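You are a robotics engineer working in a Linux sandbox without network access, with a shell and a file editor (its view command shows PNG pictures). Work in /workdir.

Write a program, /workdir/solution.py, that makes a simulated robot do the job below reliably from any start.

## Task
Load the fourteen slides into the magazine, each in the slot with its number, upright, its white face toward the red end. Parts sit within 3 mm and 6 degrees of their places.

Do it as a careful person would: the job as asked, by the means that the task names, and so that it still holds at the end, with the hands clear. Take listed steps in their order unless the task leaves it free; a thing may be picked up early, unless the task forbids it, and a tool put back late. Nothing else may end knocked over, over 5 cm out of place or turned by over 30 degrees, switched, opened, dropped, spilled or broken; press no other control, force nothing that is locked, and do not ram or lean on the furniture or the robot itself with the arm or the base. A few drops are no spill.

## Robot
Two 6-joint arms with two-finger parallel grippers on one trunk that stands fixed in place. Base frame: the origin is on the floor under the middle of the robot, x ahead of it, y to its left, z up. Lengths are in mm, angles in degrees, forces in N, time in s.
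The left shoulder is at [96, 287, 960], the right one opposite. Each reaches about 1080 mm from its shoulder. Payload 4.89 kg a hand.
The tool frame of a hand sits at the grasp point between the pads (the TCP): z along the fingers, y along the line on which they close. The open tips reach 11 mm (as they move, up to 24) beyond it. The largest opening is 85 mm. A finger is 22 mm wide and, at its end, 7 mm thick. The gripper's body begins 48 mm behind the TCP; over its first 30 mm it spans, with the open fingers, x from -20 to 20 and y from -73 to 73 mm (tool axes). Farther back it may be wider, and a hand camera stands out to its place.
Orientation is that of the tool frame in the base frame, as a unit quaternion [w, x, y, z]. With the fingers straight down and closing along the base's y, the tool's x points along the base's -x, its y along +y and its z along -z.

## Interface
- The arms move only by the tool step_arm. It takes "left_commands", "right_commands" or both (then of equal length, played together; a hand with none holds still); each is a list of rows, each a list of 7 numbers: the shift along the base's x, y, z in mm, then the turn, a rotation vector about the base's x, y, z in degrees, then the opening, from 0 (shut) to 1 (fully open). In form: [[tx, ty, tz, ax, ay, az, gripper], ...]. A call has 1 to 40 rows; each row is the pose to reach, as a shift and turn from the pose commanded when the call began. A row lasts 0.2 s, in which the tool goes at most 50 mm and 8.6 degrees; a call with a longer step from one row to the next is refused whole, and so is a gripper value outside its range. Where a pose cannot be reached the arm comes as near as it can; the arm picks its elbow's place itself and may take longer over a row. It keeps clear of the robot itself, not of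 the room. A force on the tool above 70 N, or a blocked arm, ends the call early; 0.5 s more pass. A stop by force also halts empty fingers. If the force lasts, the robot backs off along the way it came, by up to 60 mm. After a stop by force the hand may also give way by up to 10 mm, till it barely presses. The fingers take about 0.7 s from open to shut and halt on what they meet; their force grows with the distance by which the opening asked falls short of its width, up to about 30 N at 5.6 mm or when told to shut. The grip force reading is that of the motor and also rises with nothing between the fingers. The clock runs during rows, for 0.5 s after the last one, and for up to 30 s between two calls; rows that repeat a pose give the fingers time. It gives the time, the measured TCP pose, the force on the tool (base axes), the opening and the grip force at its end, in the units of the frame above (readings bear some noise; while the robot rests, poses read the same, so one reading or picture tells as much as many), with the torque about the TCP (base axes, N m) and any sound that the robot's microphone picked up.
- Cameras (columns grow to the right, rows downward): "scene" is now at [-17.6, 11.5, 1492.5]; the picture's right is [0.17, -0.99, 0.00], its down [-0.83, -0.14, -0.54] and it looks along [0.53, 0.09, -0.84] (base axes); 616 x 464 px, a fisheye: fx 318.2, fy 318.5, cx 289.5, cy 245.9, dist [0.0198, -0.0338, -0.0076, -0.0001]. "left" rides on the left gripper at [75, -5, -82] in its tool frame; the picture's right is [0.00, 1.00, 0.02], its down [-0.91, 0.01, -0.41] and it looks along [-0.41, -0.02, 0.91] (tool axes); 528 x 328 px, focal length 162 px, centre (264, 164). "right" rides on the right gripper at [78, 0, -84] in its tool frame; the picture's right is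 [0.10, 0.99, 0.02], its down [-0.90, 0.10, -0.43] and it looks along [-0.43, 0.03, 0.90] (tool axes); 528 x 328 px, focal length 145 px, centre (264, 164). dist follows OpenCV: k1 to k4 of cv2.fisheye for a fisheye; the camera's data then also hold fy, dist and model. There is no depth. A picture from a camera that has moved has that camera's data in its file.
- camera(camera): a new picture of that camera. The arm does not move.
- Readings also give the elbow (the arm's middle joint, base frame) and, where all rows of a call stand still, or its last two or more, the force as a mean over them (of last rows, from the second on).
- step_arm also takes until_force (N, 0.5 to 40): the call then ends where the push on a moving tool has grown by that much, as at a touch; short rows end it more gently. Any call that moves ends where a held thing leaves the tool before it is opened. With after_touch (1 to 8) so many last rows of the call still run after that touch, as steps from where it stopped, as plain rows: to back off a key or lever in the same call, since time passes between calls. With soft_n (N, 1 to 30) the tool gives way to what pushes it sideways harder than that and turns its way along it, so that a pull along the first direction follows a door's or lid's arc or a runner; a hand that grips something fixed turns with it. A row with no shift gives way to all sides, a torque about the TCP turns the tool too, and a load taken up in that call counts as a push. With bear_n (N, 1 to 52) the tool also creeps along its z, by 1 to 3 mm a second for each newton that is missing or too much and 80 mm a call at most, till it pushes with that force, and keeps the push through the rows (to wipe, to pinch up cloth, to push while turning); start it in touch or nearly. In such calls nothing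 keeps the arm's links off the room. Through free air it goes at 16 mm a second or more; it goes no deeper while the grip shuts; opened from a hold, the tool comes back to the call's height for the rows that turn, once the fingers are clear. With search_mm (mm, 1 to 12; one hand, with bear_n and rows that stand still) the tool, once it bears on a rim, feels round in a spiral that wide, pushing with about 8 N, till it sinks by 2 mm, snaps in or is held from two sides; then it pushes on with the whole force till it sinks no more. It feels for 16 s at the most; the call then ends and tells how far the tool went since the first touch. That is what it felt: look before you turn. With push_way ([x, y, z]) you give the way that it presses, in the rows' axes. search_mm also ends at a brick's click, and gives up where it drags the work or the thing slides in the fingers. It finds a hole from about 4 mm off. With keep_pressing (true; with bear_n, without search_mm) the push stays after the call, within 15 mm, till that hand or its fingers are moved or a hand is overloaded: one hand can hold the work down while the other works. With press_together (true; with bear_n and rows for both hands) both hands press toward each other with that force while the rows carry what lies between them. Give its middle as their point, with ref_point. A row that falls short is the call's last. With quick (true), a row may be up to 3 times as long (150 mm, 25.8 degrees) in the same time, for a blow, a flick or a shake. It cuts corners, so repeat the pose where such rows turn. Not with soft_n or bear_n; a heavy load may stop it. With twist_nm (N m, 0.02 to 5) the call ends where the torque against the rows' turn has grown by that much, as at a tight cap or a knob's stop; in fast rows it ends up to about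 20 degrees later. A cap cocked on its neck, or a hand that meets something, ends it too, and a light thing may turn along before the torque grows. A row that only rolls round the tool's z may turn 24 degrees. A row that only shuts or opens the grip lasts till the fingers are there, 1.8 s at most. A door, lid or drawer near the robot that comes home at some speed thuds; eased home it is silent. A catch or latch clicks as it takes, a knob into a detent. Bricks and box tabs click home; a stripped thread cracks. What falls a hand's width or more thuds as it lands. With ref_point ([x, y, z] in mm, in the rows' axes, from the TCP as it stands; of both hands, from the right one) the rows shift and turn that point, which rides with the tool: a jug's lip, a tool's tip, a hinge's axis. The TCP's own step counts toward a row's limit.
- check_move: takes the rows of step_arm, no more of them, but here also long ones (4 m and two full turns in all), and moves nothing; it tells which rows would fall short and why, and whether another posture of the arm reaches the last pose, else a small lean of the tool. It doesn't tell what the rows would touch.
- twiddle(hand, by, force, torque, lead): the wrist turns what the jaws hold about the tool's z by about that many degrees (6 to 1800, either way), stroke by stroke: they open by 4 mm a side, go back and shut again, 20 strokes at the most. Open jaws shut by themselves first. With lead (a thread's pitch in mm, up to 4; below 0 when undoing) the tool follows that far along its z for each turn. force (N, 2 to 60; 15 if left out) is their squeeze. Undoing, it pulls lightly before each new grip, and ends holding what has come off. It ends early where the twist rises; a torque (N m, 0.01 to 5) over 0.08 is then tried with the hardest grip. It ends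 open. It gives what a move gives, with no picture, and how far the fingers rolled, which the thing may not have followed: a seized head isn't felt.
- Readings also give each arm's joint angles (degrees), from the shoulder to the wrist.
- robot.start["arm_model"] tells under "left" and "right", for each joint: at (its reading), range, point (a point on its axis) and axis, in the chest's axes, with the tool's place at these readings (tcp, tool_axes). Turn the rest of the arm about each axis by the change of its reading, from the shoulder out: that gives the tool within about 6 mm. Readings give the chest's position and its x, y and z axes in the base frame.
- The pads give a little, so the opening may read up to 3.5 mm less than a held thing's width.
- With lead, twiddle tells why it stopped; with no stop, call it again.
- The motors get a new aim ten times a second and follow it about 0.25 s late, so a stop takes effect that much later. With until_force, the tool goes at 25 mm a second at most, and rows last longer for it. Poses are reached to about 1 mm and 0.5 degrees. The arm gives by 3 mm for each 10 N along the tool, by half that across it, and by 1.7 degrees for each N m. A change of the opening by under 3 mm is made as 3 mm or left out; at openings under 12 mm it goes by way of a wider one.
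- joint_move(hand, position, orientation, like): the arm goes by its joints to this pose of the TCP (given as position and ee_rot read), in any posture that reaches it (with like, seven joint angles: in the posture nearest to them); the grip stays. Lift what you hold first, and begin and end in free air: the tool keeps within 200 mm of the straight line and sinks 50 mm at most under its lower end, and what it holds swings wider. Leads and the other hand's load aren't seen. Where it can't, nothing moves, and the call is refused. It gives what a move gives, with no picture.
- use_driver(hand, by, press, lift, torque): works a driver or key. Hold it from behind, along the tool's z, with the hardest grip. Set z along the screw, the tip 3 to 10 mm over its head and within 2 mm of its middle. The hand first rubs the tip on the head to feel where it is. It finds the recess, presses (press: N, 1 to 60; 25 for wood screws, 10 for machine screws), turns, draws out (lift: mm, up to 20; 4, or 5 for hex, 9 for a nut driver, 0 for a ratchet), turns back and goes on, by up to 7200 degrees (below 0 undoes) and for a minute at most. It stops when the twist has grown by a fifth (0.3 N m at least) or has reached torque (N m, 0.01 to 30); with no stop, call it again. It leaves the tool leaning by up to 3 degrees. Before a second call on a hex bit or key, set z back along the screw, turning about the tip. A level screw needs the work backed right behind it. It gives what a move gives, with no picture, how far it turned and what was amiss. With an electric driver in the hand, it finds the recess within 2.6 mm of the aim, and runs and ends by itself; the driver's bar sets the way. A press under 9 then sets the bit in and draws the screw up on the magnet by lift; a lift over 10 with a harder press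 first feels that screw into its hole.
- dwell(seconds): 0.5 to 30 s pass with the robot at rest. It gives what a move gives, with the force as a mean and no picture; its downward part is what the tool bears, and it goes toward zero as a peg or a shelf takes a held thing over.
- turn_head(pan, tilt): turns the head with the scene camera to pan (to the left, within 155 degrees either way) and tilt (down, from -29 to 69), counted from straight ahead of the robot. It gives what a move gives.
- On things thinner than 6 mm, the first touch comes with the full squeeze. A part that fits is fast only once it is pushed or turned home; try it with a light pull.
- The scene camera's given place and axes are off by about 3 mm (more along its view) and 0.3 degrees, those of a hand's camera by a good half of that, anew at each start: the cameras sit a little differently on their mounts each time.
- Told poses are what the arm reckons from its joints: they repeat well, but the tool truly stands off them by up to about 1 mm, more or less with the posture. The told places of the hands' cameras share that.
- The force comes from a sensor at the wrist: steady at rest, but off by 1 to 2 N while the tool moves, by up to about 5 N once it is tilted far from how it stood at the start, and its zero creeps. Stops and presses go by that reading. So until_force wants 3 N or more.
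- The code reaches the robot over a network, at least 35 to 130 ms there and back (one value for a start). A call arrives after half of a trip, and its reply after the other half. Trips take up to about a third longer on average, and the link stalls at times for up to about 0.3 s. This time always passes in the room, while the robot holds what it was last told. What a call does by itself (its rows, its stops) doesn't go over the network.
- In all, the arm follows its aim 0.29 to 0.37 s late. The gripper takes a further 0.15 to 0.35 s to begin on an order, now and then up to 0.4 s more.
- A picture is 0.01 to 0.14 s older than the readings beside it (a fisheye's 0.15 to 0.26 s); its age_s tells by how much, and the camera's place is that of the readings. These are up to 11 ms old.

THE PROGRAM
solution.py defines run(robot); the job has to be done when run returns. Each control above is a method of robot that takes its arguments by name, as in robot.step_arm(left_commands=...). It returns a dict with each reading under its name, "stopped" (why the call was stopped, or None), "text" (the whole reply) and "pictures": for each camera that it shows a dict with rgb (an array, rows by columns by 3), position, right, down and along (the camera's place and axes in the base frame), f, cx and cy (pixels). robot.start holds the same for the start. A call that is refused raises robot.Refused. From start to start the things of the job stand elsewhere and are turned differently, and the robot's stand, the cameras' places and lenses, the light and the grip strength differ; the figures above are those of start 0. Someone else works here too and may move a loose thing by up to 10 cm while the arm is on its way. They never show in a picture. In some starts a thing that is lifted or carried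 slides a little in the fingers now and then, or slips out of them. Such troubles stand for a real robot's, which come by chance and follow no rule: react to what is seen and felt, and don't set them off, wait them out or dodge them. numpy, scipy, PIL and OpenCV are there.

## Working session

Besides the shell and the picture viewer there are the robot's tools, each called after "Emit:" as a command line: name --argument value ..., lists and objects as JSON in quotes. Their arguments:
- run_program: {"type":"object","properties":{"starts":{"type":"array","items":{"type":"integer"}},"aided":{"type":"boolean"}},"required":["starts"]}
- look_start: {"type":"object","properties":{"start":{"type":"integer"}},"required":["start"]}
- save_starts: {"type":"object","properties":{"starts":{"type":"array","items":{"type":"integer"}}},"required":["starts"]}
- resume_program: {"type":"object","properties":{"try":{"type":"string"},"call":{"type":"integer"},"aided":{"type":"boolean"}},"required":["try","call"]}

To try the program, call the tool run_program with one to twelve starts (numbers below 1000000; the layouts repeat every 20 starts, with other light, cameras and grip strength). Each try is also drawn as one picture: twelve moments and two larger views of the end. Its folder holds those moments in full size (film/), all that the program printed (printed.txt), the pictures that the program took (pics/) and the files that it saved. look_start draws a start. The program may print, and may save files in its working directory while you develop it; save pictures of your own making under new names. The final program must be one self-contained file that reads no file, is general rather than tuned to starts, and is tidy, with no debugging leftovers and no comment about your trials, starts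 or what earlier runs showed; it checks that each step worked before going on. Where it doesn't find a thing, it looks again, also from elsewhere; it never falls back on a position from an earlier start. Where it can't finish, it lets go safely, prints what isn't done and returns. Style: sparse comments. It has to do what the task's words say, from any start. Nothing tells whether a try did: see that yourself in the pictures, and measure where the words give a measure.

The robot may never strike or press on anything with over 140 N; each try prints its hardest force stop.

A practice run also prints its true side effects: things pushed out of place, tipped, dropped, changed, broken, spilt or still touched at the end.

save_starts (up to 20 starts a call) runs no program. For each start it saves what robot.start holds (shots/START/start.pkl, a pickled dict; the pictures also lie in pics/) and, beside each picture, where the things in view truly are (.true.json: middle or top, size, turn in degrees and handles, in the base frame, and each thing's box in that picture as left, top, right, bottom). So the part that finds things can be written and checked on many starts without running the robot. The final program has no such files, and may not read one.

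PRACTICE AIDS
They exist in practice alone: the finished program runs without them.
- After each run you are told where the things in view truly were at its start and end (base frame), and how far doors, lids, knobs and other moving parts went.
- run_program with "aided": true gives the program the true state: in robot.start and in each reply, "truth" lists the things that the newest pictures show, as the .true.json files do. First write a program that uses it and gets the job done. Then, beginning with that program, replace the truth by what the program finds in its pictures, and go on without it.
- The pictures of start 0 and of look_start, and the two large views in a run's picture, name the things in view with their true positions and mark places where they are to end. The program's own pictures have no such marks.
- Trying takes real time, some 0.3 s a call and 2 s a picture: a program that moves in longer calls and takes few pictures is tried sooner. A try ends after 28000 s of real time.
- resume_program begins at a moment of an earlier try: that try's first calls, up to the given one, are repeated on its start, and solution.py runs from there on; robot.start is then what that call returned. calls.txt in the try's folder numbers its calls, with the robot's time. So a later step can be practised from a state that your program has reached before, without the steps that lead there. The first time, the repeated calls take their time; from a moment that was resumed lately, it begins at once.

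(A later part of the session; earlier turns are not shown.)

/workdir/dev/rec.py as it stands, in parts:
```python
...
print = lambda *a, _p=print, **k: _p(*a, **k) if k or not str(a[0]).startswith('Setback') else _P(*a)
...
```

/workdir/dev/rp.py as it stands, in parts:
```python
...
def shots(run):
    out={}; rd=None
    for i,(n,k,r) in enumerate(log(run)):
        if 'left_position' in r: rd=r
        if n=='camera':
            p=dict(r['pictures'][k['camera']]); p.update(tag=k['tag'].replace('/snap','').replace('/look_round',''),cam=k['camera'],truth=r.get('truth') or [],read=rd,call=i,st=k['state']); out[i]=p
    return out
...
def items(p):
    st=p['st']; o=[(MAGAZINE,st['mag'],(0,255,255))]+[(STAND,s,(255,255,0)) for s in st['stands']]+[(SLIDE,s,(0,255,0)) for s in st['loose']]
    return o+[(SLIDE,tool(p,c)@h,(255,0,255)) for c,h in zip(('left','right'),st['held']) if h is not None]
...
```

```bash
cd /workdir && sed -n 300,570p src/b_vision.py
```

```text
    scores, poses = map(np.array, zip(*[polish(rate, seed, (6, 6, 0, 0, 0, 3)) for seed in seeds]))
    return best_apart(scores[scores > 0.55], poses[scores > 0.55], 2, 170)


def red_ended(view, room):
    """Poses of the magazine at every turn about the reddest spots."""
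    turns = np.array([turn("z", yaw) @ shift(90, 0, -32) for yaw in range(0, 360, 3)])
    grid = table_grid(room @ shift(z=32), 3)
    red = cv2.blur(redness(view, grid), (3, 3)).ravel()
    reddest = np.argsort(-red)[:2000]
    spots = best_apart(red[reddest], nudge(np.pad(grid.reshape(-1, 3)[reddest], [(0, 0), (0, 3)])), 80, 5)
    return joined(spot @ turns for spot in spots)


def displaced(pose):
    """The poses to which a thing may have been pushed."""
    return advance(pose, np.mgrid[-120:121:6, -120:121:6, :1, :1, :1, -32:33:4].reshape(6, -1).T)


def find_magazine(view, poses, stands):
    """Tries the magazine's outline in these poses. Gives its score and pose."""
    for stand in stands:
        poses = poses[(abs(apply(inv(stand), poses[:, :3, 3])[:, :2]) > (110, 140)).any(1)]
    rate = partial(score, MAGAZINE, [view])
    seeds = best_apart(rate(poses, 3.0), poses, 10, 8, 20)
    return max((polish(rate, seed, (5, 5, 0, 0, 0, 2)) for seed in seeds), key=itemgetter(0), default=(0.0, None))


def right_way_round(magazine, views):
    """The empty magazine's pose, turned so that it begins with the redder end."""
    spots = [(-91.5, y, 32) for y in range(-20, 21, 5)]
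    return max(magazine @ SYMMETRIES[:2], key=lambda pose: np.mean([redness(v, apply(pose, spots)) for v in views]))


def find_room(view, table):
    """The room's frame, from the table's front and right edges."""
    def contrast(line, frame):
        points = apply(frame, line)
        light = np.log(view.colours(view.project(points)).mean(-1).clip(0) + 10)
        return (np.diff(light)[:, 0].clip(-0.5, 0.5) * view.shows(points).all(1)).sum()

    front = max((turn("z", yaw / 2) @ shift(x, 0, table) for yaw in range(-50, 51) for x in range(120, 600, 3)),
                key=partial(contrast, np.mgrid[-3:4:6, -450:451:10, :1].T[0]))
    return max((front @ shift(y=-y) for y in range(100, 950, 2)),
               key=partial(contrast, np.mgrid[10:600:10, -3:4:6, :1].T[0].swapaxes(0, 1)))


def straight_edges(views, table, centre, radius):
    """Lines of about a slide's size that the views agree on, as poses with y along them, and their lengths."""
    heights = table + np.mgrid[2:92:2.5, -10:11:10].reshape(2, -1).T @ [[1, 1], [1, -1]]
    found = []
    for view in views:
        lines = cv2.createLineSegmentDetector().detect(np.uint8(view.doubled.mean(-1).clip(0, 255)))[0]
        rays = view.rays(np.reshape([] if lines is None else lines, (-1, 2, 2)) / 2 - 0.25)
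        rays = rays[(rays[..., 2] < -0.2).all(1)]
        ends = view.eye + rays[:, None] * ((heights - view.eye[2]) / rays[:, None, :, 2])[..., None]
        middles, runs = ends.mean(2), ends[:, :, 1] - ends[:, :, 0]
        likely = (length(runs) > 27) & (length(runs) < 57) & (length(middles[..., :2] - centre[:2]) < radius)
        likely &= (heights > table - 3).all(1)
        poses = np.tile(np.eye(4), likely.shape + (1, 1))
        level = unit(np.cross((0, 0, 1), runs))
        poses[..., :3, :] = np.stack([np.cross(unit(runs), level), unit(runs), level, middles], axis=-1)
        scores = np.zeros(likely.shape)
        scores[likely] = score(LINE, views, poses[likely], 1.3)
        scores -= 0.01 * np.minimum(abs(length(runs) - 48), abs(length(runs) - 35))
        for line, ranking in enumerate(np.argsort(-scores)[:, :3]):
            found += [(poses[line, k], length(runs[line, k])) for k in ranking if scores[line, k] > 0.45]
    return found


def likeness(views, poses, credit=0.0):
    """How far each pose shows a plain frame round a coloured window. What is hidden counts with the credit."""
    frame = [(y, z) for y in (-21.5, 21.5) for z in (-18, -8, 0, 8, 18)] + list(product((-12, 12), (-18.5, 18.5)))
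    spots = np.array(frame + list(product((-13, 0, 13), (-8, 0, 8))))
    border, window = np.split(np.arange(len(spots)), [len(frame)])
    agreed = shown = 0.0
    for view in views:
        slant = (poses[:, :3, 0] * unit(view.eye - poses[:, :3, 3])).sum(1, keepdims=True)
        middles = poses[:, :3, 3] + poses[:, :3, 0] * np.sign(slant) * THICK / 2
        points = middles[:, None] + spots @ poses[:, :3, 1:3].swapaxes(1, 2)
        cells = np.clip(2 * view.project(points) + 1, 0, 2 * view.size - 1).astype(int)
        colours = np.log(np.float32(view.doubled[cells[..., 1], cells[..., 0]]).clip(0) + 30)
        visible = view.shows(points)
        ranked = np.sort(np.where(visible[..., None], colours, 9)[:, border], axis=1)
        colours -= ranked[np.arange(len(poses)), visible[:, border].sum(1) // 2, None]
        light = colours.mean(2)
        tint = length(colours - light[..., None])
        alike = 1 / (1 + ((light / 0.06) ** 2 + (tint / 0.05) ** 2) ** 2)
        weights = visible * np.clip(4 * abs(slant) - 0.6, 0, 1)
        cues = (alike, border), (1 - alike, window), (tint / 0.04, window)
        agreed += np.array([(weights * cue)[:, part].mean(1) for cue, part in cues])
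        shown += np.array([weights[:, part].mean(1) for _, part in cues])
    hidden = np.maximum(0.45 * len(views) - shown, 0)
    return np.minimum((agreed + credit * hidden) / (shown + hidden), 1).prod(0)


def slide_rating(views, poses, tolerance, credit=0.0):
    return score(SLIDE, views, poses, tolerance) * np.sqrt(likeness(views, poses, credit))


def levelled(pose):
    """The pose turned so that the axis nearest to the vertical is vertical."""
    axis = pose[:3, abs(pose[2, :3]).argmax()]
    plumb = (0, 0, np.sign(axis[2]))
    return advance(pose, [0, 0, 0, *unit(np.cross(axis, plumb)) * angle(axis, plumb)])


def refine_slide(pose, views, credit=0.0, height=None):
    """The slide's rating and exact pose. One that seems about upright or flat is taken to be so."""
    rate = partial(slide_rating, views, credit=credit)
    pose, slack = (pose, (2, 2, 2)) if height is None else (shift(z=height - pose[2, 3]) @ pose, (2, 2, 0))
    results = [(1.0, fit(SLIDE, pose, views, (*slack, 4, 4, 4))[1])]
    if abs(pose[2, :3]).max() > 0.93:
        start = polish(rate, levelled(pose), (*slack, 0, 0, 3), (1.5, 1.2, 1.0), 80)[1]
        results.append((1.12, fit(SLIDE, start, views, (*slack, 0, 0, 3))[1]))
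    return max(((bonus * rate(pose[None], 1.0)[0], pose) for bonus, pose in results), key=itemgetter(0))


def find_slides(views, table, centre, radius, solids, proof_needed):
    """Slides in any pose near a place: each straight edge is tried as one of a slide's."""
    rolls = np.array([turn("y", roll) for roll in range(0, 360, 15)])
    poses = []
    for edge, size in straight_edges(views, table, centre, radius):
        spare = (SIDE - size) / 2
        poses += [edge @ rolls @ shift(0, along, SIDE / 2) @ turn("x", quarter)
                  for along in ((0,) if spare < 3 else (-spare, spare)) for quarter in (0, 90)]
        if size < 40:
            poses.append(edge @ rolls @ shift(z=12))
    poses = joined(poses)
    poses = poses[lowest(poses @ SLIDE_BOX) > table - 6]
    for solid in solids:
        inner = np.array([(0, y, z, 1) for y in (-15, 0, 15) for z in (-11, 11)])
        poses = poses[(abs((inv(solid) @ poses @ inner.T)[:, :3]).max(1) > 1).all(1)]
    poses = joined(part[likeness(views, part) > 0.28] for part in np.array_split(poses, 1 + len(poses) // 2000))
    rate = partial(slide_rating, views)
    seeds = best_apart(rate(poses, 2.0), poses, 90, 12, 35)
    polished = [polish(rate, seed, (2, 2, 2, 4, 4, 4), (2.0, 1.5, 1.2, 1.0), 80) for seed in seeds]
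    polished.sort(key=itemgetter(0), reverse=True)
    found = []
    for _, pose in sorted((refine_slide(pose, views) for _, pose in polished[:36]), key=itemgetter(0), reverse=True):
        if any(distance(pose, other) < 8 or gap(pose @ SLIDE_BOX, other @ SLIDE_BOX) < -2 for other in found):
            continue
        if within(pose, centre, radius) and slide_rating(views, pose[None], 1.0)[0] > proof_needed(pose, found):
            found.append(pose)
            views = [view.beside([pose]) for view in views]
    return found


def find_flat(views, table, centre):
    """Slides that lie on the table, the clearest first. As their height is known, one view without glare will do."""
    steps = np.mgrid[-150:151:5, -150:151:5, :1, :1, :1, 0:180:9].reshape(6, -1).T
    guesses = advance(shift(*centre[:2], table + THICK / 2) @ turn("y", -90), steps)
    corners = guesses[:, :3] @ np.transpose([(0, y, z, 1) for y in (-22, 22) for z in (-22, 22)])
    found = []
    for view in views:
        rate, poses = partial(score, SLIDE, [view]), guesses[view.shows(corners.swapaxes(1, 2)).all(1)]
        for seed in best_apart(rate(poses, 2.5), poses, 8, 10, 30):
            share, pose = polish(rate, seed, (2, 2, 0, 0, 0, 3), count=80)
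            if share > 0.69 and likeness([view], pose[None])[0] > 0.1:
                found.append((share, pose))
    return [pose for _, pose in sorted(found, key=itemgetter(0), reverse=True)]


def find_cocked(views, seats):
    """Slides that stand on a corner in these slots, the clearest first."""
    x, y, lift, spin = np.mgrid[-1.5:2:1.5, -6:7:1.5, 0:5:1.5, 0:180:3].reshape(4, -1)
    rise = SIDE / 2 * (abs(np.sin(np.radians(spin))) + abs(np.cos(np.radians(spin))) - 1)
    cocked = nudge(np.transpose([x, y, -lift - rise, spin, 0 * x, 0 * x])[rise > 2])
    found = []
    for seat in seats:
        scores = score(SLIDE, views, seat @ cocked, 1.0)
        pose = seat @ cocked[scores.argmax()]
        if scores.max() > 0.68 and slide_rating(views, pose[None], 1.0, credit=0.8)[0] > 0.43:
            found.append((scores.max(), pose))
    return [pose for _, pose in sorted(found, key=itemgetter(0), reverse=True)]


def find_hold(hold, views):
    """The rating and pose of a held slide, which may have slid, swung or twisted between the pads."""
    x, z, swing, twist = np.c_[np.mgrid[-6:7:2, -5:9, -60:61:2, :1].reshape(4, -1),
                               np.mgrid[-4:5:2, -4:5, -10:11:2, -15:16:3].reshape(4, -1)]
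    twisted = advance(hold, np.outer(twist, [0, 0, 0, *unit(np.cross(hold[:3, 0], (0, 1, 0)))]))
    guesses = shift(z=TIP - 4) @ nudge(np.transpose([x, 0 * x, z, 0 * x, swing, 0 * x])) @ shift(z=4 - TIP) @ twisted
    guesses = joined([guesses, guesses @ turn("x", 90)])
    odds = np.exp(np.minimum(0.06 * z, -0.02 * z) - 0.06 * abs(x) - 0.05 * np.sqrt(abs(swing).clip(0, 9))
                  - 0.3 * (twist != 0))
    best = guesses[(slide_rating(views, guesses, 1.0) * np.r_[odds, 0.9 * odds]).argmax()]
    hold = fit(SLIDE, best, views, (0.6, 0.4, 0.7, 1.5, 1, 1.5))[1]
    return slide_rating(views, hold[None], 1.0)[0], hold


# ---------------------------------------------------------------- reading

# The digits 0 to 9 as bitmaps of 16 by 20 cells of half a millimetre.
FONT = (
    "03c00ff01ff83c383838383c381c781c781c781c781c781c781c381c383c38383c381ff00fe007c0",
    "01c007c00fc03fc031c001c001c001c001c001c001c001c001c001c001c001c001c03ffe3ffe3ffc",
    "07e01ff83ff83c3c781c101c001c003c007800f801f003e007800f001e003c003c007ffc7ffe7ffc",
    "07c01ff03ff87878703800380038003800f003e003e000f80038003c001c703c783c3ff83ff00fc0",
    "007000f801f801f803f8073806380e380c381838383830387038fffefffe7ffe0038003800380030",
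    "3ffc3ffc3ff838003800380078007bf07ff87ffc783c001c001e001e001e783c787c3ff83ff00fe0",
    "03e00ff00ff81c3c3c103800380038c03bf83ff83c3c381c381c381c381c381c1c3c1ff80ff003c0",
    "3ffe3ffe3ffe001e001c003c0038007000f000e001e001c003c003c0078007800780078007800700",
    "07e01ff81ffc3c3c381c381c381c3c381ff80ff01ff83c3c381c781e781e381e381c3e7c1ff807e0",
    "03c00ff01ff83c3c381c781c781e781e381e3c3e1ffe1ffe079c001c001c081c3c381ff81ff007c0",
)


def number_image(number):
    image = np.zeros((24, 44), np.float32)
    for k, digit in enumerate(str(number)):
        glyph = np.unpackbits(np.frombuffer(bytes.fromhex(FONT[int(digit)]), np.uint8)).reshape(20, 16)
        left = 14 + 16 * (k - (len(str(number)) - 1) / 2)
        image += cv2.warpAffine(np.float32(glyph), np.float32([[1, 0, left], [0, 1, 2]]), (44, 24))
    return image


def pattern(images):
    """Images as unit vectors, rid of the smooth shading along their rows."""
    shading = np.linalg.qr(np.vander(np.linspace(-1, 1, images.shape[-1]), 2))[0]
    return unit((images - images @ shading @ shading.T).reshape(-1, images.shape[-2] * images.shape[-1]))


def read_band(view, pose):
    """How well each number correlates with the band above the slide's window."""
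    z, y = np.mgrid[-28.25:-8.5:0.25, -12.25:12.5:0.25]
    pixels = view.project(apply(pose, np.dstack([0 * y + THICK / 2, -y, z])))
    band = -view.colours(pixels).mean(2)
    cuts = pattern(np.lib.stride_tricks.sliding_window_view(band, (47, 87))[..., ::2, ::2])
    cell = [2 * length(np.diff(pixels, axis=axis)).mean() for axis in (1, 0)]
    prints = np.array([cv2.GaussianBlur(number_image(number), (0, 0), blur / cell[0], sigmaY=blur / cell[1],
                                        borderType=cv2.BORDER_CONSTANT) ** glare
                       for blur, glare, number in product((0.5, 0.7, 0.95, 1.25), (1, 2), NUMBERS)])
    return (cuts @ pattern(prints).T).reshape(-1, len(NUMBERS)).max(0)


def facing(eye, pose):
    """The cosine of the angle at which the white face is seen."""
    return unit(eye - apply(pose, BAND)) @ pose[:3, 0]


class Slide:
    """A slide's pose, the views that it rests on, and the evidence for each number."""

    def __init__(self, pose, views):
        self.pose, self.views = pose, views
        self.evidence = np.zeros(len(NUMBERS))

    def read(self, view, pose):
        """Takes in what the view shows of the number. Gives the pose, turned to agree with the print."""
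        for turned in [pose] if self.evidence.any() else pose @ SYMMETRIES:
            if facing(view.eye, turned) > 0.4 and view.shows(apply(turned, BAND_SPOTS)).all():
                match = read_band(view, turned)
                if match.max() > 0.8:
                    self.evidence -= np.log(1 - match.clip(0) ** 2)
                    return turned
        return pose

    def number(self, seated):
        """The number, once it stands out from all others."""
        merits = self.evidence - 0.7 * np.isin(NUMBERS, list(seated))
        second, first = np.argsort(merits)[-2:]
        return NUMBERS[first] if self.evidence.any() and merits[first] - merits[second] > 0.5 else None
```

```bash
cd /workdir && cat src/a_geom.py src/c_arm.py; cat dev/rp.py dev/t83.py dev/ed.py dev/n.sh dev/chk.py
```

```text
"""Load fourteen numbered slides into their slots of the magazine.

Poses are 4x4 matrices in the base frame (mm, degrees). A box is the matrix that maps the cube [-1, 1]^3 onto it.
Slide frame: x out of the white face, y along its width, z from the top edge to the bottom edge.
Magazine and stand frames: on the table under the middle, z up, x away from the red end or up the steps.
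Room frame: at the table's front right corner, z up, x along its right edge.
"""
from contextlib import contextmanager, suppress
from copy import copy
from functools import cached_property, partial
from itertools import product
from operator import itemgetter

import cv2
import numpy as np
from scipy.spatial.transform import Rotation

NUMBERS = range(1, 15)
SIDE, THICK = 50.0, 3.0
BAND = (1.5, 0.0, -18.5)
BAND_SPOTS = np.add(BAND, list(product([1], (-10, 0, 10), (-5, 0, 5))))
SLOT_PITCH, SLOT_FLOOR, WALL_TOP = 12.0, 11.0, 29.0
STEPS = np.array([0.0, 9.5, 22.0, 34.0])
CEILING, STANDOFF = 100.0, 100.0
IN_PLACE = 0.72
TABLE_RANGE = (690.0, 790.0)
# Ways to look at a place: swing round it, distance before it, height over it.
STANCES = ((0, 165, 220), (15, 145, 175), (-20, 190, 210), (-10, 145, 175), (45, 165, 200), (-45, 165, 200))
# Offsets along and across the magazine at which a slot is felt for, in two goes.
PROBES = (((0, 0), (0, 0.7), (0, -0.7), (0, 1.3), (0, -1.3)), ((0, 0), (0, 2), (0, -2), (2.5, 0), (-2.5, 0)))
GAZES = ((5, 46), (-15, 40), (25, 40), (5, 58))
FULL_OPENING, WIDE, NARROW, SQUEEZE = 85.0, 62.0, 56.0, 42.0
DOWN = np.diag([-1.0, 1.0, -1.0, 1.0])
FLIP = np.diag([-1.0, -1.0, 1.0, 1.0])
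SYMMETRIES = np.array([np.eye(4), FLIP, DOWN, FLIP @ DOWN])
NOTHING = np.empty((0, 4, 4))


class Trouble(Exception):
    """A step did not work out."""


# ---------------------------------------------------------------- geometry

def shift(x=0.0, y=0.0, z=0.0):
    T = np.eye(4)
    T[:3, 3] = x, y, z
    return T


def turn(axes, degrees):
    T = np.eye(4)
    T[:3, :3] = Rotation.from_euler(axes, degrees, degrees=True).as_matrix()
    return T


def nudge(step):
    """Poses from shifts and rotation vectors, shape (..., 6)."""
    step = np.asarray(step, float)
    flat = step.reshape(-1, 6)
    T = np.tile(np.eye(4), (len(flat), 1, 1))
    T[:, :3, :3] = Rotation.from_rotvec(flat[:, 3:], degrees=True).as_matrix()
    T[:, :3, 3] = flat[:, :3]
    return T.reshape(step.shape[:-1] + (4, 4))


def difference(A, B):
    """Shift and rotation vector, in base axes, that lead from A to B."""
    spin = Rotation.from_matrix(B[:3, :3] @ A[:3, :3].T).as_rotvec(degrees=True)
    return np.r_[B[:3, 3] - A[:3, 3], spin]


def advance(T, step):
    return shift(*T[:3, 3]) @ nudge(step) @ shift(*-T[:3, 3]) @ T


def apply(T, points):
    return np.asarray(points, float) @ T[:3, :3].T + T[:3, 3]


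def inv(T):
    return np.linalg.inv(T)


def length(v):
    return np.linalg.norm(v, axis=-1)


def unit(v):
    return v / np.maximum(length(v), 1e-9)[..., None]


def distance(A, B):
    return length((A - B)[..., :3, 3])


def within(pose, place, radius):
    return length(pose[:2, 3] - place[:2]) < radius


def bearing(v):
    return np.degrees(np.arctan2(v[1], v[0]))


def angle(u, v):
    return np.degrees(np.arccos(np.clip(unit(np.asarray(u, float)) @ unit(np.asarray(v, float)), -1, 1)))


def boxes(*limits):
    return np.array([shift(*np.mean(box, 1)) @ np.diag([*np.ptp(box, axis=1) / 2, 1]) for box in limits])


def joined(groups):
    return np.concatenate([NOTHING, *groups])


def lowest(solids):
    return solids[..., 2, 3] - abs(solids[..., 2, :3]).sum(-1)


def gap(first, second):
    """A lower bound of the distance between two sets of boxes; negative where they overlap."""
    a, b = np.broadcast_arrays(first[:, None, :3, :3].swapaxes(-1, -2), second[None, :, :3, :3].swapaxes(-1, -2))
    crossed = np.cross(unit(a)[..., :, None, :], unit(b)[..., None, :, :]).reshape(a.shape[:2] + (9, 3))
    axes = unit(np.concatenate([a, b, crossed + 1e-6], 2))
    apart = abs(axes @ (first[:, None, :3, 3:] - second[None, :, :3, 3:]))[..., 0]
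    extent = abs(axes @ np.concatenate([a, b], 2).swapaxes(-1, -2)).sum(-1)
    return (apart - extent).max(-1).min()


def first_hit(eye, rays, solids):
    """At which multiple of each ray it enters a box."""
    hits = np.full(len(rays), np.inf)
    for inverse in inv(solids):
        start, pace = apply(inverse, eye)[:, None], 1 / (inverse[:3, :3] @ rays.T + 1e-12)
        near, far = (-start * pace - abs(pace)).max(0), (-start * pace + abs(pace)).min(0)
        hits = np.where(far > np.maximum(near, 0), np.minimum(hits, near), hits)
    return hits


def tip_reach(opening):
    """How far the fingertips stand beyond the TCP; they swing on 57 mm links."""
    return np.sqrt(57.15 ** 2 - (opening / 2 - 4.9) ** 2) - 32.0


def finger_boxes(opening):
    """Pads (2), finger backs (2), linkages (2) and palm in the tool frame."""
    y, tip = opening / 2, tip_reach(opening)
    parts = (11, y, y + 7, tip - 40, tip), (8, y + 7, y + 12, tip - 40, tip - 8), (20, y - 8, y + 32, -85, tip - 40)
    return boxes(*[[(-x, x), (s * inner, s * outer), z] for x, inner, outer, *z in parts for s in (-1, 1)],
                 [(-20, 20), (-45, 45), (-85, -48)])


def gripper_boxes(opening):
    """The fingers, then body, wrist and camera."""
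    return joined([finger_boxes(opening), boxes([(-39, 39), (-45, 45), (-142, -78)],
                                                [(-45, 45), (-45, 45), (-295, -142)],
                                                [(39, 100), (-25, 25), (-118, -72)])])


TIP = tip_reach(SIDE)
PADS = finger_boxes(SIDE)[:2]
POST = boxes([(-1, 1), (-1, 1), (-CEILING, CEILING)])
SLIDE_BOX = boxes([(-THICK / 2, THICK / 2), (-SIDE / 2, SIDE / 2), (-SIDE / 2, SIDE / 2)])
WINDOW_BOX = boxes([(-2, 2), (-20, 20), (-14, 14)])
MAGAZINE_BOXES = boxes([(-96.5, 96.5), (-43.5, 43.5), (0, 7.8)],
                       [(-88, 88), (-28.8, 28.8), (0, 28.8)],
                       [(-85, 85), (-26, 26), (0, 32)],
                       [(-94.7, -88.6), (-28.7, 28.7), (0, 32.4)])
MAGAZINE_CORE = boxes([(-94, 94), (-41, 41), (0, 6)],
                      *[[(x - 3, x + 3), (-28, 28), (0, 28)] for x in SLOT_PITCH * np.arange(-7, 8)])
MAGAZINE_SPACE = boxes([(-96.5, 96.5), (-43.5, 43.5), (WALL_TOP, CEILING)])
STAND_BOXES = boxes([(-85, 85), (-115, 115), (0, 9)],
                    *[[(x - 7, x + 7), (-115, 115), (9, top)] for x, top in ((-65, 20), (0, 32), (65, 44))])
STAND_CORE = boxes([(-83, 83), (-113, 113), (0, 7)],
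                   *[[(x - 5, x + 5), (-113, 113), (0, top)] for x, top in ((0, 19), (65, 31))])
# Two walls and a shelf, by their lowest and highest corners.
ROOM = np.array([[(-900, 1230, 0), (900, 1500, 999)], [(720, -500, 0), (999, 1500, 999)],
                 [(-900, 1032, 610), (-217, 1500, 999)]])


def slot_pose(magazine, number):
    return magazine @ shift((number - 7.5) * SLOT_PITCH, 0, SLOT_FLOOR + SIDE / 2) @ DOWN


# ---------------------------------------------------------------- arms

class Arm:
    UPPER, FORE, OFFSET, WRIST, HAND, RADIUS = 425.0, 392.0, 134.0, 100.0, 242.0, 45.0

    def __init__(self, name, start):
        self.name = name
        self.side = 1 if name == "left" else -1
        self.base = np.add(start["arm_model"][name]["point"][0], start["chest position"])
        self.home = shift(*self.base + (475, -self.side * 198, 350)) @ DOWN
        self.mount_error = np.eye(4)
        self.held = None
        self.read(start)
        self.aim = self.pose
        self.opening = min(self.width, FULL_OPENING)
        self.told_mount = inv(self.pose) @ View(start["pictures"][name]).pose

    def read(self, reply):
        w, x, y, z = reply[self.name + "_ee_rot"]
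        self.pose = shift(*reply[self.name + "_position"])
        self.pose[:3, :3] = Rotation.from_quat([x, y, z, w]).as_matrix()
        self.width = reply[self.name + "_width"]

    def posture(self, tool):
        """Heading and the wrist's pitch, roll and spin; the elbow's bend; the forearm's end."""
        wrist = apply(tool, [0, 0, -self.HAND])
        way = wrist - self.base
        heading = bearing(way) + self.side * np.degrees(np.arcsin(min(1, self.OFFSET / length(way[:2]))))
        local = turn("z", -heading) @ tool @ DOWN
        pitch, roll, spin = Rotation.from_matrix(local[:3, :3]).as_euler("YXZ", degrees=True)
        end = wrist + apply(turn("ZY", [heading, pitch]), [-self.WRIST, self.side * self.OFFSET, 0])
        cosine = (length(end - self.base) ** 2 - self.UPPER ** 2 - self.FORE ** 2) / (2 * self.UPPER * self.FORE)
        return np.array([heading, pitch, roll, spin]), np.degrees(np.arccos(np.clip(cosine, -1, 1))), end

    def reaches(self, tool, table):
        (_, pitch, roll, spin), elbow, end = self.posture(tool)
        return (16 < elbow < 143 and -95 < pitch < 55 and abs(roll) < 54 and abs(spin) < 172
                and min(end[2], apply(tool, [0, 0, -self.HAND])[2]) > table + 150)

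    def line(self, tool):
        """Points along the forearm, and at the wrist, the camera and the TCP."""
        (heading, *_), bend, end = self.posture(tool)
        rise = bearing(apply(shift(self.UPPER) @ turn("z", bend), [self.FORE, 0, 0]))
        elbow = self.base + apply(turn("ZYZ", [heading, -rise, -heading]), self.UPPER * unit(end - self.base))
        return np.r_[np.linspace(elbow, end, 25), apply(tool, [(0, 0, -self.HAND), (60, 0, -95), (0, 0, 0)])]

    def swung(self, tool, degrees):
        """The pose after the whole arm has turned inward."""
        return shift(*self.base) @ turn("z", -self.side * degrees) @ shift(*-self.base) @ tool

    def solids(self, tool):
        """Boxes round the gripper and the wrist's links."""
        (heading, pitch, _, _), _, end = self.posture(tool)
        inward = -self.side * self.OFFSET
        links = boxes([(-45, 45), (self.side * 55, inward), (-45, 45)],
                      [(-58, self.WRIST), (inward - 45, inward + 45), (-45, 45)])
        return joined([tool @ gripper_boxes(self.width if self.held is not None else self.opening),
                       shift(*end) @ turn("ZY", [heading, pitch]) @ links])

    def glide(self, start, goal, speed):
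        """Row poses along a straight line, turning the way that the wrist's range allows."""
        first, last = self.posture(start)[0], self.posture(goal)[0]
        count = max(1, int(np.ceil(length(goal[:3, 3] - start[:3, 3]) / speed)))
        while True:
            poses = []
            for t in np.linspace(0, 1, count + 1):
                heading, *wrist = first + t * (last - first)
                place = start[:3, 3] + t * (goal[:3, 3] - start[:3, 3])
                poses.append(shift(*place) @ turn("z", heading) @ turn("YXZ", wrist) @ DOWN)
            widest = max(length(difference(a, b)[3:]) for a, b in zip(poses, poses[1:]))
            if widest <= 8.2:
                return poses[1:]
            count = int(np.ceil(count * widest / 8.1))

    def path(self, goals, speed):
        poses = [self.aim]
        for goal in goals:
            poses += self.glide(poses[-1], goal, speed)
        return poses[1:]

    def rows(self, poses):
        return [[*difference(self.aim, pose).tolist(), self.opening / FULL_OPENING] for pose in poses]


class Rig:
    """Moves the arms, takes pictures and checks each move's outcome."""

    def __init__(self, robot):
        self.robot = robot
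        self.arms = [Arm(name, robot.start) for name in ("left", "right")]
        self.busy = self.arms[0]

    def other(self, arm):
        return self.arms[arm is self.arms[0]]

    def play(self, arm, poses, **options):
        """Runs an arm's row poses. Tells whether a touch ended them."""
        beside = self.other(arm).solids(self.other(arm).aim)
        gaps = [gap(arm.solids(pose), beside) for pose in (arm.aim, *poses)]
        if min(gaps) < min(-1.0, gaps[0] - 0.5):
            raise Trouble("the arms would meet")
        for first in range(0, len(poses), 40):
            part = poses[first:first + 40]
            try:
                reply = self.robot.step_arm(**{arm.name + "_commands": arm.rows(part)}, **options)
            except self.robot.Refused as refusal:
                raise Trouble(f"a move was refused: {refusal}")
            for hand in self.arms:
                hand.read(reply)
            stopped, error = reply["stopped"] or "", difference(part[-1], arm.pose)
            arm.aim = arm.pose if stopped or length(error) > 8 else advance(part[-1], error / 2)
            for hand in self.arms:
                if hand.held is not None and (hand.width < SIDE - 4.5 or hand is arm and "left the tool" in stopped):
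                    hand.held, self.busy = None, hand
                    raise Trouble(f"the slide slipped out of the {hand.name} hand")
            if "as was asked" in stopped:
                return True
            if stopped or length(error) > 8:
                raise Trouble(stopped or "the arm fell short of its goal")
        return False

    def move(self, arm, *goals, speed=45.0):
        self.play(arm, arm.path([*goals, goals[-1]], speed))

    def feel(self, arm, *goals):
        """Moves gently; tells whether something was touched on the way."""
        return self.play(arm, arm.path(goals, 5.0), until_force=5.0)

    def ease(self, arm, *goals):
        if self.feel(arm, *goals):
            raise Trouble(f"something is in the way of the {arm.name} hand")

    def grip(self, arm, opening):
        arm.opening = opening
        self.move(arm, arm.aim)

    def snap(self, arm):
        return View(self.robot.camera(camera=arm.name)["pictures"][arm.name], arm.mount_error)

    def look(self, arm):
        return self.snap(arm).among(arm.pose @ finger_boxes(arm.width))


from common import *
import functools
@functools.lru_cache(1)
def log(run): return pickle.load(open(glob.glob(f'/workdir/runs/{run}/rec.pkl')[0],'rb'))
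@functools.lru_cache(1)
def shots(run):
    out={}; rd=None
    for i,(n,k,r) in enumerate(log(run)):
        if 'left_position' in r: rd=r
        if n=='camera':
            p=dict(r['pictures'][k['camera']]); p.update(tag=k['tag'].replace('/snap','').replace('/look_round',''),cam=k['camera'],truth=r.get('truth') or [],read=rd,call=i,st=k['state']); out[i]=p
    return out
def vw(p): return View(p) if p['cam']=='scene' else mk(p,p['st']['err'][p['cam']=='right'])
def fixt(st): return joined([st['mag']@MAGAZINE_BOXES]+[slot_pose(st['mag'],n)@SLIDE_BOX for n in st['seated']]+[s@STAND_BOXES for s in st['stands']])
def items(p):
    st=p['st']; o=[(MAGAZINE,st['mag'],(0,255,255))]+[(STAND,s,(255,255,0)) for s in st['stands']]+[(SLIDE,s,(0,255,0)) for s in st['loose']]
    return o+[(SLIDE,tool(p,c)@h,(255,0,255)) for c,h in zip(('left','right'),st['held']) if h is not None]
def surveys(run):
    P=[p for p in shots(run).values() if p['tag'].endswith(('survey','survey/look_round'))]; L=log(run)
    for i in range(len(P)-2):
        g=P[i:i+3]
        if g[2]['call']-g[0]['call']<=6 and g[2]['position'][2]-g[2]['st']['table']>240 and all(q['position'][2]-q['st']['table']<240 for q in g[:2]): yield g,L[min(g[2]['call']+1,len(L)-1)][1]['state']
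if __name__=='__main__':
    # rp.py run scale cols overlay calls...
    run,k,cols,ov=sys.argv[1],float(sys.argv[2]),int(sys.argv[3]),int(sys.argv[4]); ims=[]
    for c in sys.argv[5:]:
        p=shots(run)[min(shots(run),key=lambda i:abs(i-int(c)))]; im=draw(vw(p),items(p) if ov else [],k)
        if k>2: h,w=im.shape[:2]; im=im[h//4:h*3//4+h//8,w//4:w*3//4].copy()
        cv2.putText(im,'%d %s'%(p['call'],p['tag'][-28:]),(3,16),0,.55,(255,255,0),1); ims.append(im)
    grid(ims,cols,gamma=.7)
from rp import *
def cands(view,table,centre):
    steps=np.mgrid[-150:151:5,-150:151:5,:1,:1,:1,0:180:9].reshape(6,-1).T
    poses=advance(shift(*centre[:2],table+THICK/2)@turn('y',-90),steps)
    corners=poses[:,:3]@np.transpose([(0,y,z,1) for y in (-22,22) for z in (-22,22)])
    poses=poses[view.shows(corners.swapaxes(1,2)).all(1)]
    if not len(poses): return []
    rate=partial(score,SLIDE,[view]); o=[]
    for seed in best_apart(rate(poses,2.5),poses,8,10,30):
        s,p=polish(rate,seed,(2,2,0,0,0,3),count=80)
        if s>.55: m=np.max([read_band(view,p@turn('x',a)) for a in (0,180)],0); o.append((s,m.max(),m.argmax()+1,likeness([view],p[None])[0],p))
    return sorted(o,key=lambda r:-r[0]-r[1])
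for run in sys.argv[1:]:
    n=0
    for g,st in surveys(run):
        if g[0]['call']>1130: break
        V=[vw(p).among(fixt(st)).beside(st['loose']) for p in g]; t0=time.time()
        a,b=[v.eye[:2] for v in V[:2]]; d=[-tool(p)[:2,0] for p in g[:2]]; c=a+np.linalg.solve(np.transpose([d[0],-d[1]]),b-a)[0]*d[0]
        o=['%.2f %.2f #%d L%.2f %s'%(*r[:4],r[4][:2,3].round()) for v in V for r in cands(v,st['table'],c)[:1] if r[0]>.62 or r[1]>.7]; n+=1
        if o: print(run[4:],g[0]['call'],' | '.join(o),flush=True)
    print(run,n,'surveys %.0fs each'%(time.time()-t0))
def sub(f,a,b,n=1):
    f='/workdir/'+f; s=open(f).read(); assert s.count(a)==n,(s.count(a),a); open(f,'w').write(s.replace(a,b))
def between(f,a,b,new):
    f='/workdir/'+f; s=open(f).read(); assert s.count(a)==1,(s.count(a),a); i=s.index(a); j=s.index(b,i+1) if b else len(s); open(f,'w').write(s[:i]+new+s[j:])
A,B,C,D,E='src/a_geom.py','src/b_vision.py','src/c_arm.py','src/d_plan.py','src/e_job.py'
#!/bin/sh
# n.sh RUN [a b] : condensed notes
sed 's/slide_rating //; s/stopped in row [0-9]* //; s/: the force on the tool changed by as.*//' /workdir/runs/$1/notes.txt | awk -v a=${2:-0} -v b=${3:-99999} '$1>=a && $1<=b' | cut -c1-170
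import numpy as np
ORDER=[9,2,14,6,11,4,13,7,12,1,5,3,10,8]
def chk(name,mag,pts,skip=()):
    x,y,yaw=mag; a=np.radians(yaw); P=np.array(pts.split(),float).reshape(-1,2); n=np.array([k for k in ORDER if k not in skip])
    want=np.c_[x+(n-7.5)*12*np.cos(a),y+(n-7.5)*12*np.sin(a)]
    print(name,len(P),'worst mm %.1f'%np.linalg.norm(P-want,axis=1).max())
```

```bash
cd /workdir/dev && ls ../runs | tail -20 && ls ../runs/039_start15000 && grep -n "Setback" ../runs/039_start15000/printed.txt; df -h /workdir | tail -1; cat rp2.py; cat rec.py
```

```text
036_start211
036_start213
036_start214
036_start215
036_start218
036_start219
037_start15000
037_start28648
037_start4321
037_start50503
037_start7777
037_start91206
038_start15000
038_start7777
038_start91206
039_start15000
039_start33108
039_start57
039_start7777
039_start91206
calls.txt
film
film.png
notes.txt
pics
printed.txt
rec.pkl
solution.py
/dev/vda        252G   16G   66G  19% /
# rp2.py scale cols overlay run:call ...
from rp import *
k,cols,ov=float(sys.argv[1]),int(sys.argv[2]),int(sys.argv[3]); ims=[]
for a in sys.argv[4:]:
    run,cs=a.split(':')
    for c in cs.split(','):
        p=shots(run)[min(shots(run),key=lambda i:abs(i-int(c)))]; im=draw(vw(p),items(p) if ov else [],k)
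        if k>=2: h,w=im.shape[:2]; im=im[h//8:h*3//4+h//8,w//4:w*3//4].copy()
        cv2.putText(im,'%s %d %s'%(run[9:],p['call'],p['tag'][-28:]),(3,16),0,.55,(255,255,0),1); ims.append(im)
grid(ims,cols,gamma=.65)


import pickle as _pickle, traceback as _tb, sys as _sys, time as _time
np.set_printoptions(suppress=True, precision=1, linewidth=200)
_notes = open('notes.txt', 'w'); _R = []
def _P(*a): print(len(_R[0].log) - 1, *a, file=_notes, flush=True)
def _where():
    f = _sys._getframe(2); o = []
    while f:
        if isinstance(f.f_locals.get('self'), Job) and f.f_code.co_name not in ('play', 'look', 'snap', 'look_round', 'load_all', 'load'): o.append(f.f_code.co_name)
        f = f.f_back
    return '/'.join(o[::-1])
class _Rec:
    def __init__(s, robot):
        s._r = robot; s.start = robot.start; s.Refused = robot.Refused; s.log = [('start', {}, robot.start)]
    def __getattr__(s, name):
        f = getattr(s._r, name)
        def call(**kw):
            if len(s.log) > 2500: raise KeyError('dev limit')
            r = f(**kw); keep = dict(r)
            if name != 'camera': keep.pop('pictures', None); keep.pop('truth', None)
            j = _R[1] if len(_R) > 1 else None; b = j and j.bench
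            st = j and dict(mag=b.magazine, stands=list(b.stands), loose=[x.pose for x in b.loose], seated=set(b.seated), table=b.table, held=[a.held for a in j.arms], err=[a.mount_error for a in j.arms], middle=b.middle, room=b.room)
            s.log.append((name, dict(kw, tag=_where(), state=st), keep))
            if r.get('stopped'): _P('STOP', _where(), r['stopped'][:70])
            return r
        return call
def _spy(owner, name, show):
    f = owner[name] if isinstance(owner, dict) else getattr(owner, name)
    def g(*a, **k):
        t = _time.process_time()
        try: r = f(*a, **k)
        except Trouble as e: _P('TROUBLE', name, e); raise
        m = show(r, *a); t = _time.process_time() - t
        if m is not None: _P(name, m, '(%.0fs)' % t if t > 8 else '')
        return r
    owner.__setitem__(name, g) if isinstance(owner, dict) else setattr(owner, name, g)
def _v(T): return difference(np.eye(4), T)
def _s(T): return '%s n%s z%s' % ((T[:3, 3] - (0, 0, _R[1].bench.table)).round(), T[:3, 0], T[:3, 2])
_G = globals()
_spy(Job, '__init__', lambda r, j, *a: _R.append(j))
_spy(_G, 'find_mount_error', lambda r, v: '%.2f %s n=%d' % (r[1], r[0][:3, 3], len(v)))
_spy(_G, 'find_flat', lambda r, *a: str([p[:2, 3].round() for p in r]) if r else None)
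_spy(_G, 'find_magazine', lambda r, *a: '%.2f %s' % (r[0], _v(r[1])))
_spy(_G, 'find_hold', lambda r, h, v: '%.2f d%s n=%d' % (r[0], difference(h, r[1]), len(v)))
_spy(_G, 'read_band', lambda r, *a: '%d %.2f %.2f' % (r.argmax() + 1, r.max(), np.sort(r)[-2]) if r.max() > .6 or 'inspect' in _where() else None)
_spy(_G, 'fit', lambda r, o, p, *a: 'mag %.2f %s' % (r[0], _v(inv(p) @ r[1])[[0, 1, 5]]) if _where().endswith('sight_magazine') else None)
_spy(_G, 'track', lambda r, o, p, *a: '%s %.2f %s' % ('mag' if o is MAGAZINE else 'stand', r[0], difference(p, r[1])[[0, 1, 5]]) if 'calib' not in _where() else None)
_spy(_G, 'slide_rating', lambda r, v, p, t, *a: 'sight %.2f' % r[0] if _sys._getframe(2).f_code.co_name == 'sight_slide' else None)
_spy(_G, 'find_slides', lambda r, v, t, c, *a: '%s: ' % c[:2].round() + ' '.join('%.2f%s' % (slide_rating(v, p[None], 1.)[0], '' if abs(p[2, 2]) > .99 else _s(p)) for p in r))
_spy(Bench, 'plan_pick', lambda r, b, s: '%s %s %s slide %s' % (r[0].name, _v(r[1]), r[2], _s(s.pose)))
_spy(Bench, 'plan_show', lambda r, *a: '%s %s' % (_s(r[0]), _v(r[1])))
_spy(Bench, 'plan_handover', lambda r, *a: '%s %s' % (_s(r[0]), _v(r[1])))
_spy(Bench, 'plan_stopover', lambda r, *a: '%d %d' % (r[0], r[1][0, 0]) if r and 'pick' not in _where() else None)
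_spy(Job, 'survey', lambda *a: None)
_spy(Job, 'inspect', lambda r, j, s: '%s seated %d loose %d' % (s, len(j.bench.seated), len(j.bench.loose)) if len(s) and 'survey' in _where() or len(s) > 1 else None)
_spy(Job, 'feel_table', lambda r, j, *a: '%.1f' % j.bench.table)
_spy(Job, 'load', lambda r, j, s: 'DONE %d t=%.0f' % (len(j.bench.seated), [x[2] for x in _R[0].log if 'clock' in x[2]][-1]['clock']))
_run = run
print = lambda *a, _p=print, **k: _p(*a, **k) if k or not str(a[0]).startswith('Setback') else _P(*a)
def run(robot):
    rec = _Rec(robot); _R.append(rec)
    try:
        _run(rec)
    except Exception:
        print(_tb.format_exc()[-900:])
    finally:
        import resource; print('setbacks', len(_R[1].bench.setbacks), 'round', _R[1].bench.round, 'MB', resource.getrusage(0).ru_maxrss // 1024)
        _pickle.dump(rec.log, open('rec.pkl', 'wb'))
```

```bash
cd /workdir/dev && grep -n -i "setback\|trouble\|let_go\|survey" ../runs/039_start15000/notes.txt | cut -c1-160 | head -60
```

```text
61:117 TROUBLE load the slide slipped out of the left hand
62:117 Setback: the slide slipped out of the left hand
298:504 TROUBLE plan_handover no handover brings the slide upright
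299:504 TROUBLE load no handover brings the slide upright
300:504 Setback: no handover brings the slide upright
301:507 STOP let_go/feel stopped in row 10 (left hand): the force on the tool changed by as muc
```

```bash
cd /workdir/dev && ./n.sh 039_start15000 470 620 | head -90; python -c "
from rp import *
for i,p in shots('039_start15000').items():
    if 490<i<600: print(i,p['cam'],p['tag'],end=' | ')
"
```

```text
476 find_hold 0.64 d[ 0.3 -0.1  0.6 -0.4  0.5 -0. ] n=2 
476 read_band 9 0.95 0.83 
482 find_hold 0.68 d[ 0.2 -0.2  0.   0.4 -0.4 -0.4] n=2 
482 read_band 9 0.98 0.89 
482 read_band 9 0.95 0.85 
487 fit mag 0.89 [-0.6  0.3 -0.1] 
488 find_hold 0.55 d[ 0.1 -0.3 -0.9  0.2 -0.4 -0. ] n=1 
488 read_band 9 0.98 0.87 
491 fit mag 0.91 [-0.3  0.  -0. ] 
495 fit mag 0.92 [-0.  -0.2 -0.1] 
495 read_band 9 0.98 0.92 
495 load DONE 13 t=941 
495 plan_pick left [  0.    0.   15.5  69.3  69.3 -69.3] 62.0 slide [837. 403.  19.] n[-0.  0.  1.] z[-0.5 -0.8 -0. ] 
498 sight 0.69 
498 read_band 2 0.94 0.76 
500 sight 0.67 
500 read_band 12 0.68 0.58 
504 find_hold 0.76 d[  0.5   0.1  -0.1  -0.1 -22.4   0.3] n=1 
504 read_band 2 0.89 0.74 
504 TROUBLE plan_handover no handover brings the slide upright
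504 TROUBLE load no handover brings the slide upright
504 Setback: no handover brings the slide upright
507 STOP let_go/feel (left hand)
515 track mag 0.93 [ 1.3 -0.8  0. ] 
515 track mag 0.93 [-0. -0.  0.] 
515 find_slides [752.  -8.]:  
518 fit mag 0.82 [ 0.3 -1.3  0.1] 
518 read_band 1 0.97 0.92 
521 fit mag 0.94 [ 0.6  0.5 -0. ] 
521 read_band 6 0.98 0.95 
524 fit mag 0.91 [ 0.5  0.2 -0.1] 
524 read_band 7 0.98 0.92 
527 fit mag 0.92 [-0.1 -0.  -0. ] 
527 read_band 9 0.98 0.93 
530 fit mag 0.88 [-0.3  0.1  0.1] 
530 read_band 11 0.96 0.87 
533 fit mag 0.88 [ 0.1  0.2 -0. ] 
533 read_band 12 0.97 0.89 
536 fit mag 0.87 [ 0.1 -0.1 -0. ] 
536 read_band 13 0.97 0.92 
539 fit mag 0.85 [0.1 0.1 0. ] 
539 read_band 14 0.97 0.90 
539 inspect [1, 6, 7, 9, 11, 12, 13, 14] seated 13 loose 0 
545 track mag 0.95 [-0.3 -0.2  0.3] 
545 track mag 0.95 [0. 0. 0.] 
545 find_slides [772. 112.]:  
548 fit mag 0.90 [-0.9 -1.  -0.3] 
548 read_band 3 0.98 0.89 
551 fit mag 0.92 [-0.1 -0.1 -0. ] 
551 read_band 4 0.99 0.86 
554 fit mag 0.88 [ 0.   0.1 -0.1] 
554 read_band 5 0.98 0.95 
557 fit mag 0.92 [0.2 0.5 0.1] 
557 read_band 6 0.97 0.90 
560 fit mag 0.91 [ 0.3  0.2 -0.1] 
560 read_band 7 0.99 0.92 
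563 fit mag 0.93 [ 0.1 -0.  -0.1] 
563 read_band 8 0.98 0.93 
566 fit mag 0.91 [ 0.2 -0.2  0. ] 
566 read_band 9 0.97 0.92 
569 fit mag 0.93 [-0.7  0.4  0.1] 
569 read_band 10 0.96 0.81 
572 fit mag 0.88 [ 0.5 -0.1  0. ] 
572 read_band 11 0.97 0.91 
575 fit mag 0.88 [ 0.1 -0.2 -0. ] 
575 read_band 12 0.97 0.86 
578 fit mag 0.87 [0.  0.3 0. ] 
578 read_band 13 0.96 0.90 
581 fit mag 0.85 [ 0.1 -0.2  0. ] 
581 read_band 14 0.97 0.87 
581 inspect [3, 4, 5, 6, 7, 8, 9, 10, 11, 12, 13, 14] seated 13 loose 0 
587 track stand 0.76 [ 0.3 -0.3  0.1] 
587 track stand 0.62 [-8.4  4.  -0. ] 
587 find_slides [ 882. -109.]:  
594 track stand 0.85 [ 0.  -0.   0.2] 
594 track stand 0.67 [ 3.9 -2.2  0.5] 
594 find_slides [848. 486.]:  
601 find_slides [659. -68.]:  
607 track mag 0.92 [ 2.3 -0.4 -0. ] 
607 track mag 0.93 [ 4.   0.1 -0. ] 
607 find_slides [632. 150.]:  
614 track mag 0.97 [-2.1 -0.1  0.1] 
614 track mag 0.97 [ 0. -0.  0.] 
614 find_slides [841. 176.]:  
617 fit mag 0.87 [-0.  -0.5  0.1] 
617 read_band 14 0.95 0.77 
617 inspect [14] seated 13 loose 0 
491 right insert | 495 right inspect/read_slot | 498 left pick/approach/sight_slide | 500 left pick/approach/sight_slide | 504 left pick/sight_hold | 511 right search/survey | 513 right search/survey | 515 right search/survey | 518 right search/survey/inspect/read_slot | 521 right search/survey/inspect/read_slot | 524 right search/survey/inspect/read_slot | 527 right search/survey/inspect/read_slot | 530 right search/survey/inspect/read_slot | 533 right search/survey/inspect/read_slot | 536 right search/survey/inspect/read_slot | 539 right search/survey/inspect/read_slot | 541 right search/survey | 543 right search/survey | 545 right search/survey | 548 right search/survey/inspect/read_slot | 551 right search/survey/inspect/read_slot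 | 554 right search/survey/inspect/read_slot | 557 right search/survey/inspect/read_slot | 560 right search/survey/inspect/read_slot | 563 right search/survey/inspect/read_slot | 566 right search/survey/inspect/read_slot | 569 right search/survey/inspect/read_slot | 572 right search/survey/inspect/read_slot | 575 right search/survey/inspect/read_slot | 578 right search/survey/inspect/read_slot | 581 right search/survey/inspect/read_slot | 583 right search/survey | 585 right search/survey | 587 right search/survey | 590 left search/survey | 592 left search/survey | 594 left search/survey | 597 right search/survey | 599 right search/survey | 
```

```bash
cd /workdir/dev && python rp2.py 1 3 0 039_start15000:504,511,513,515,597,601
```

```text
(no output)
```

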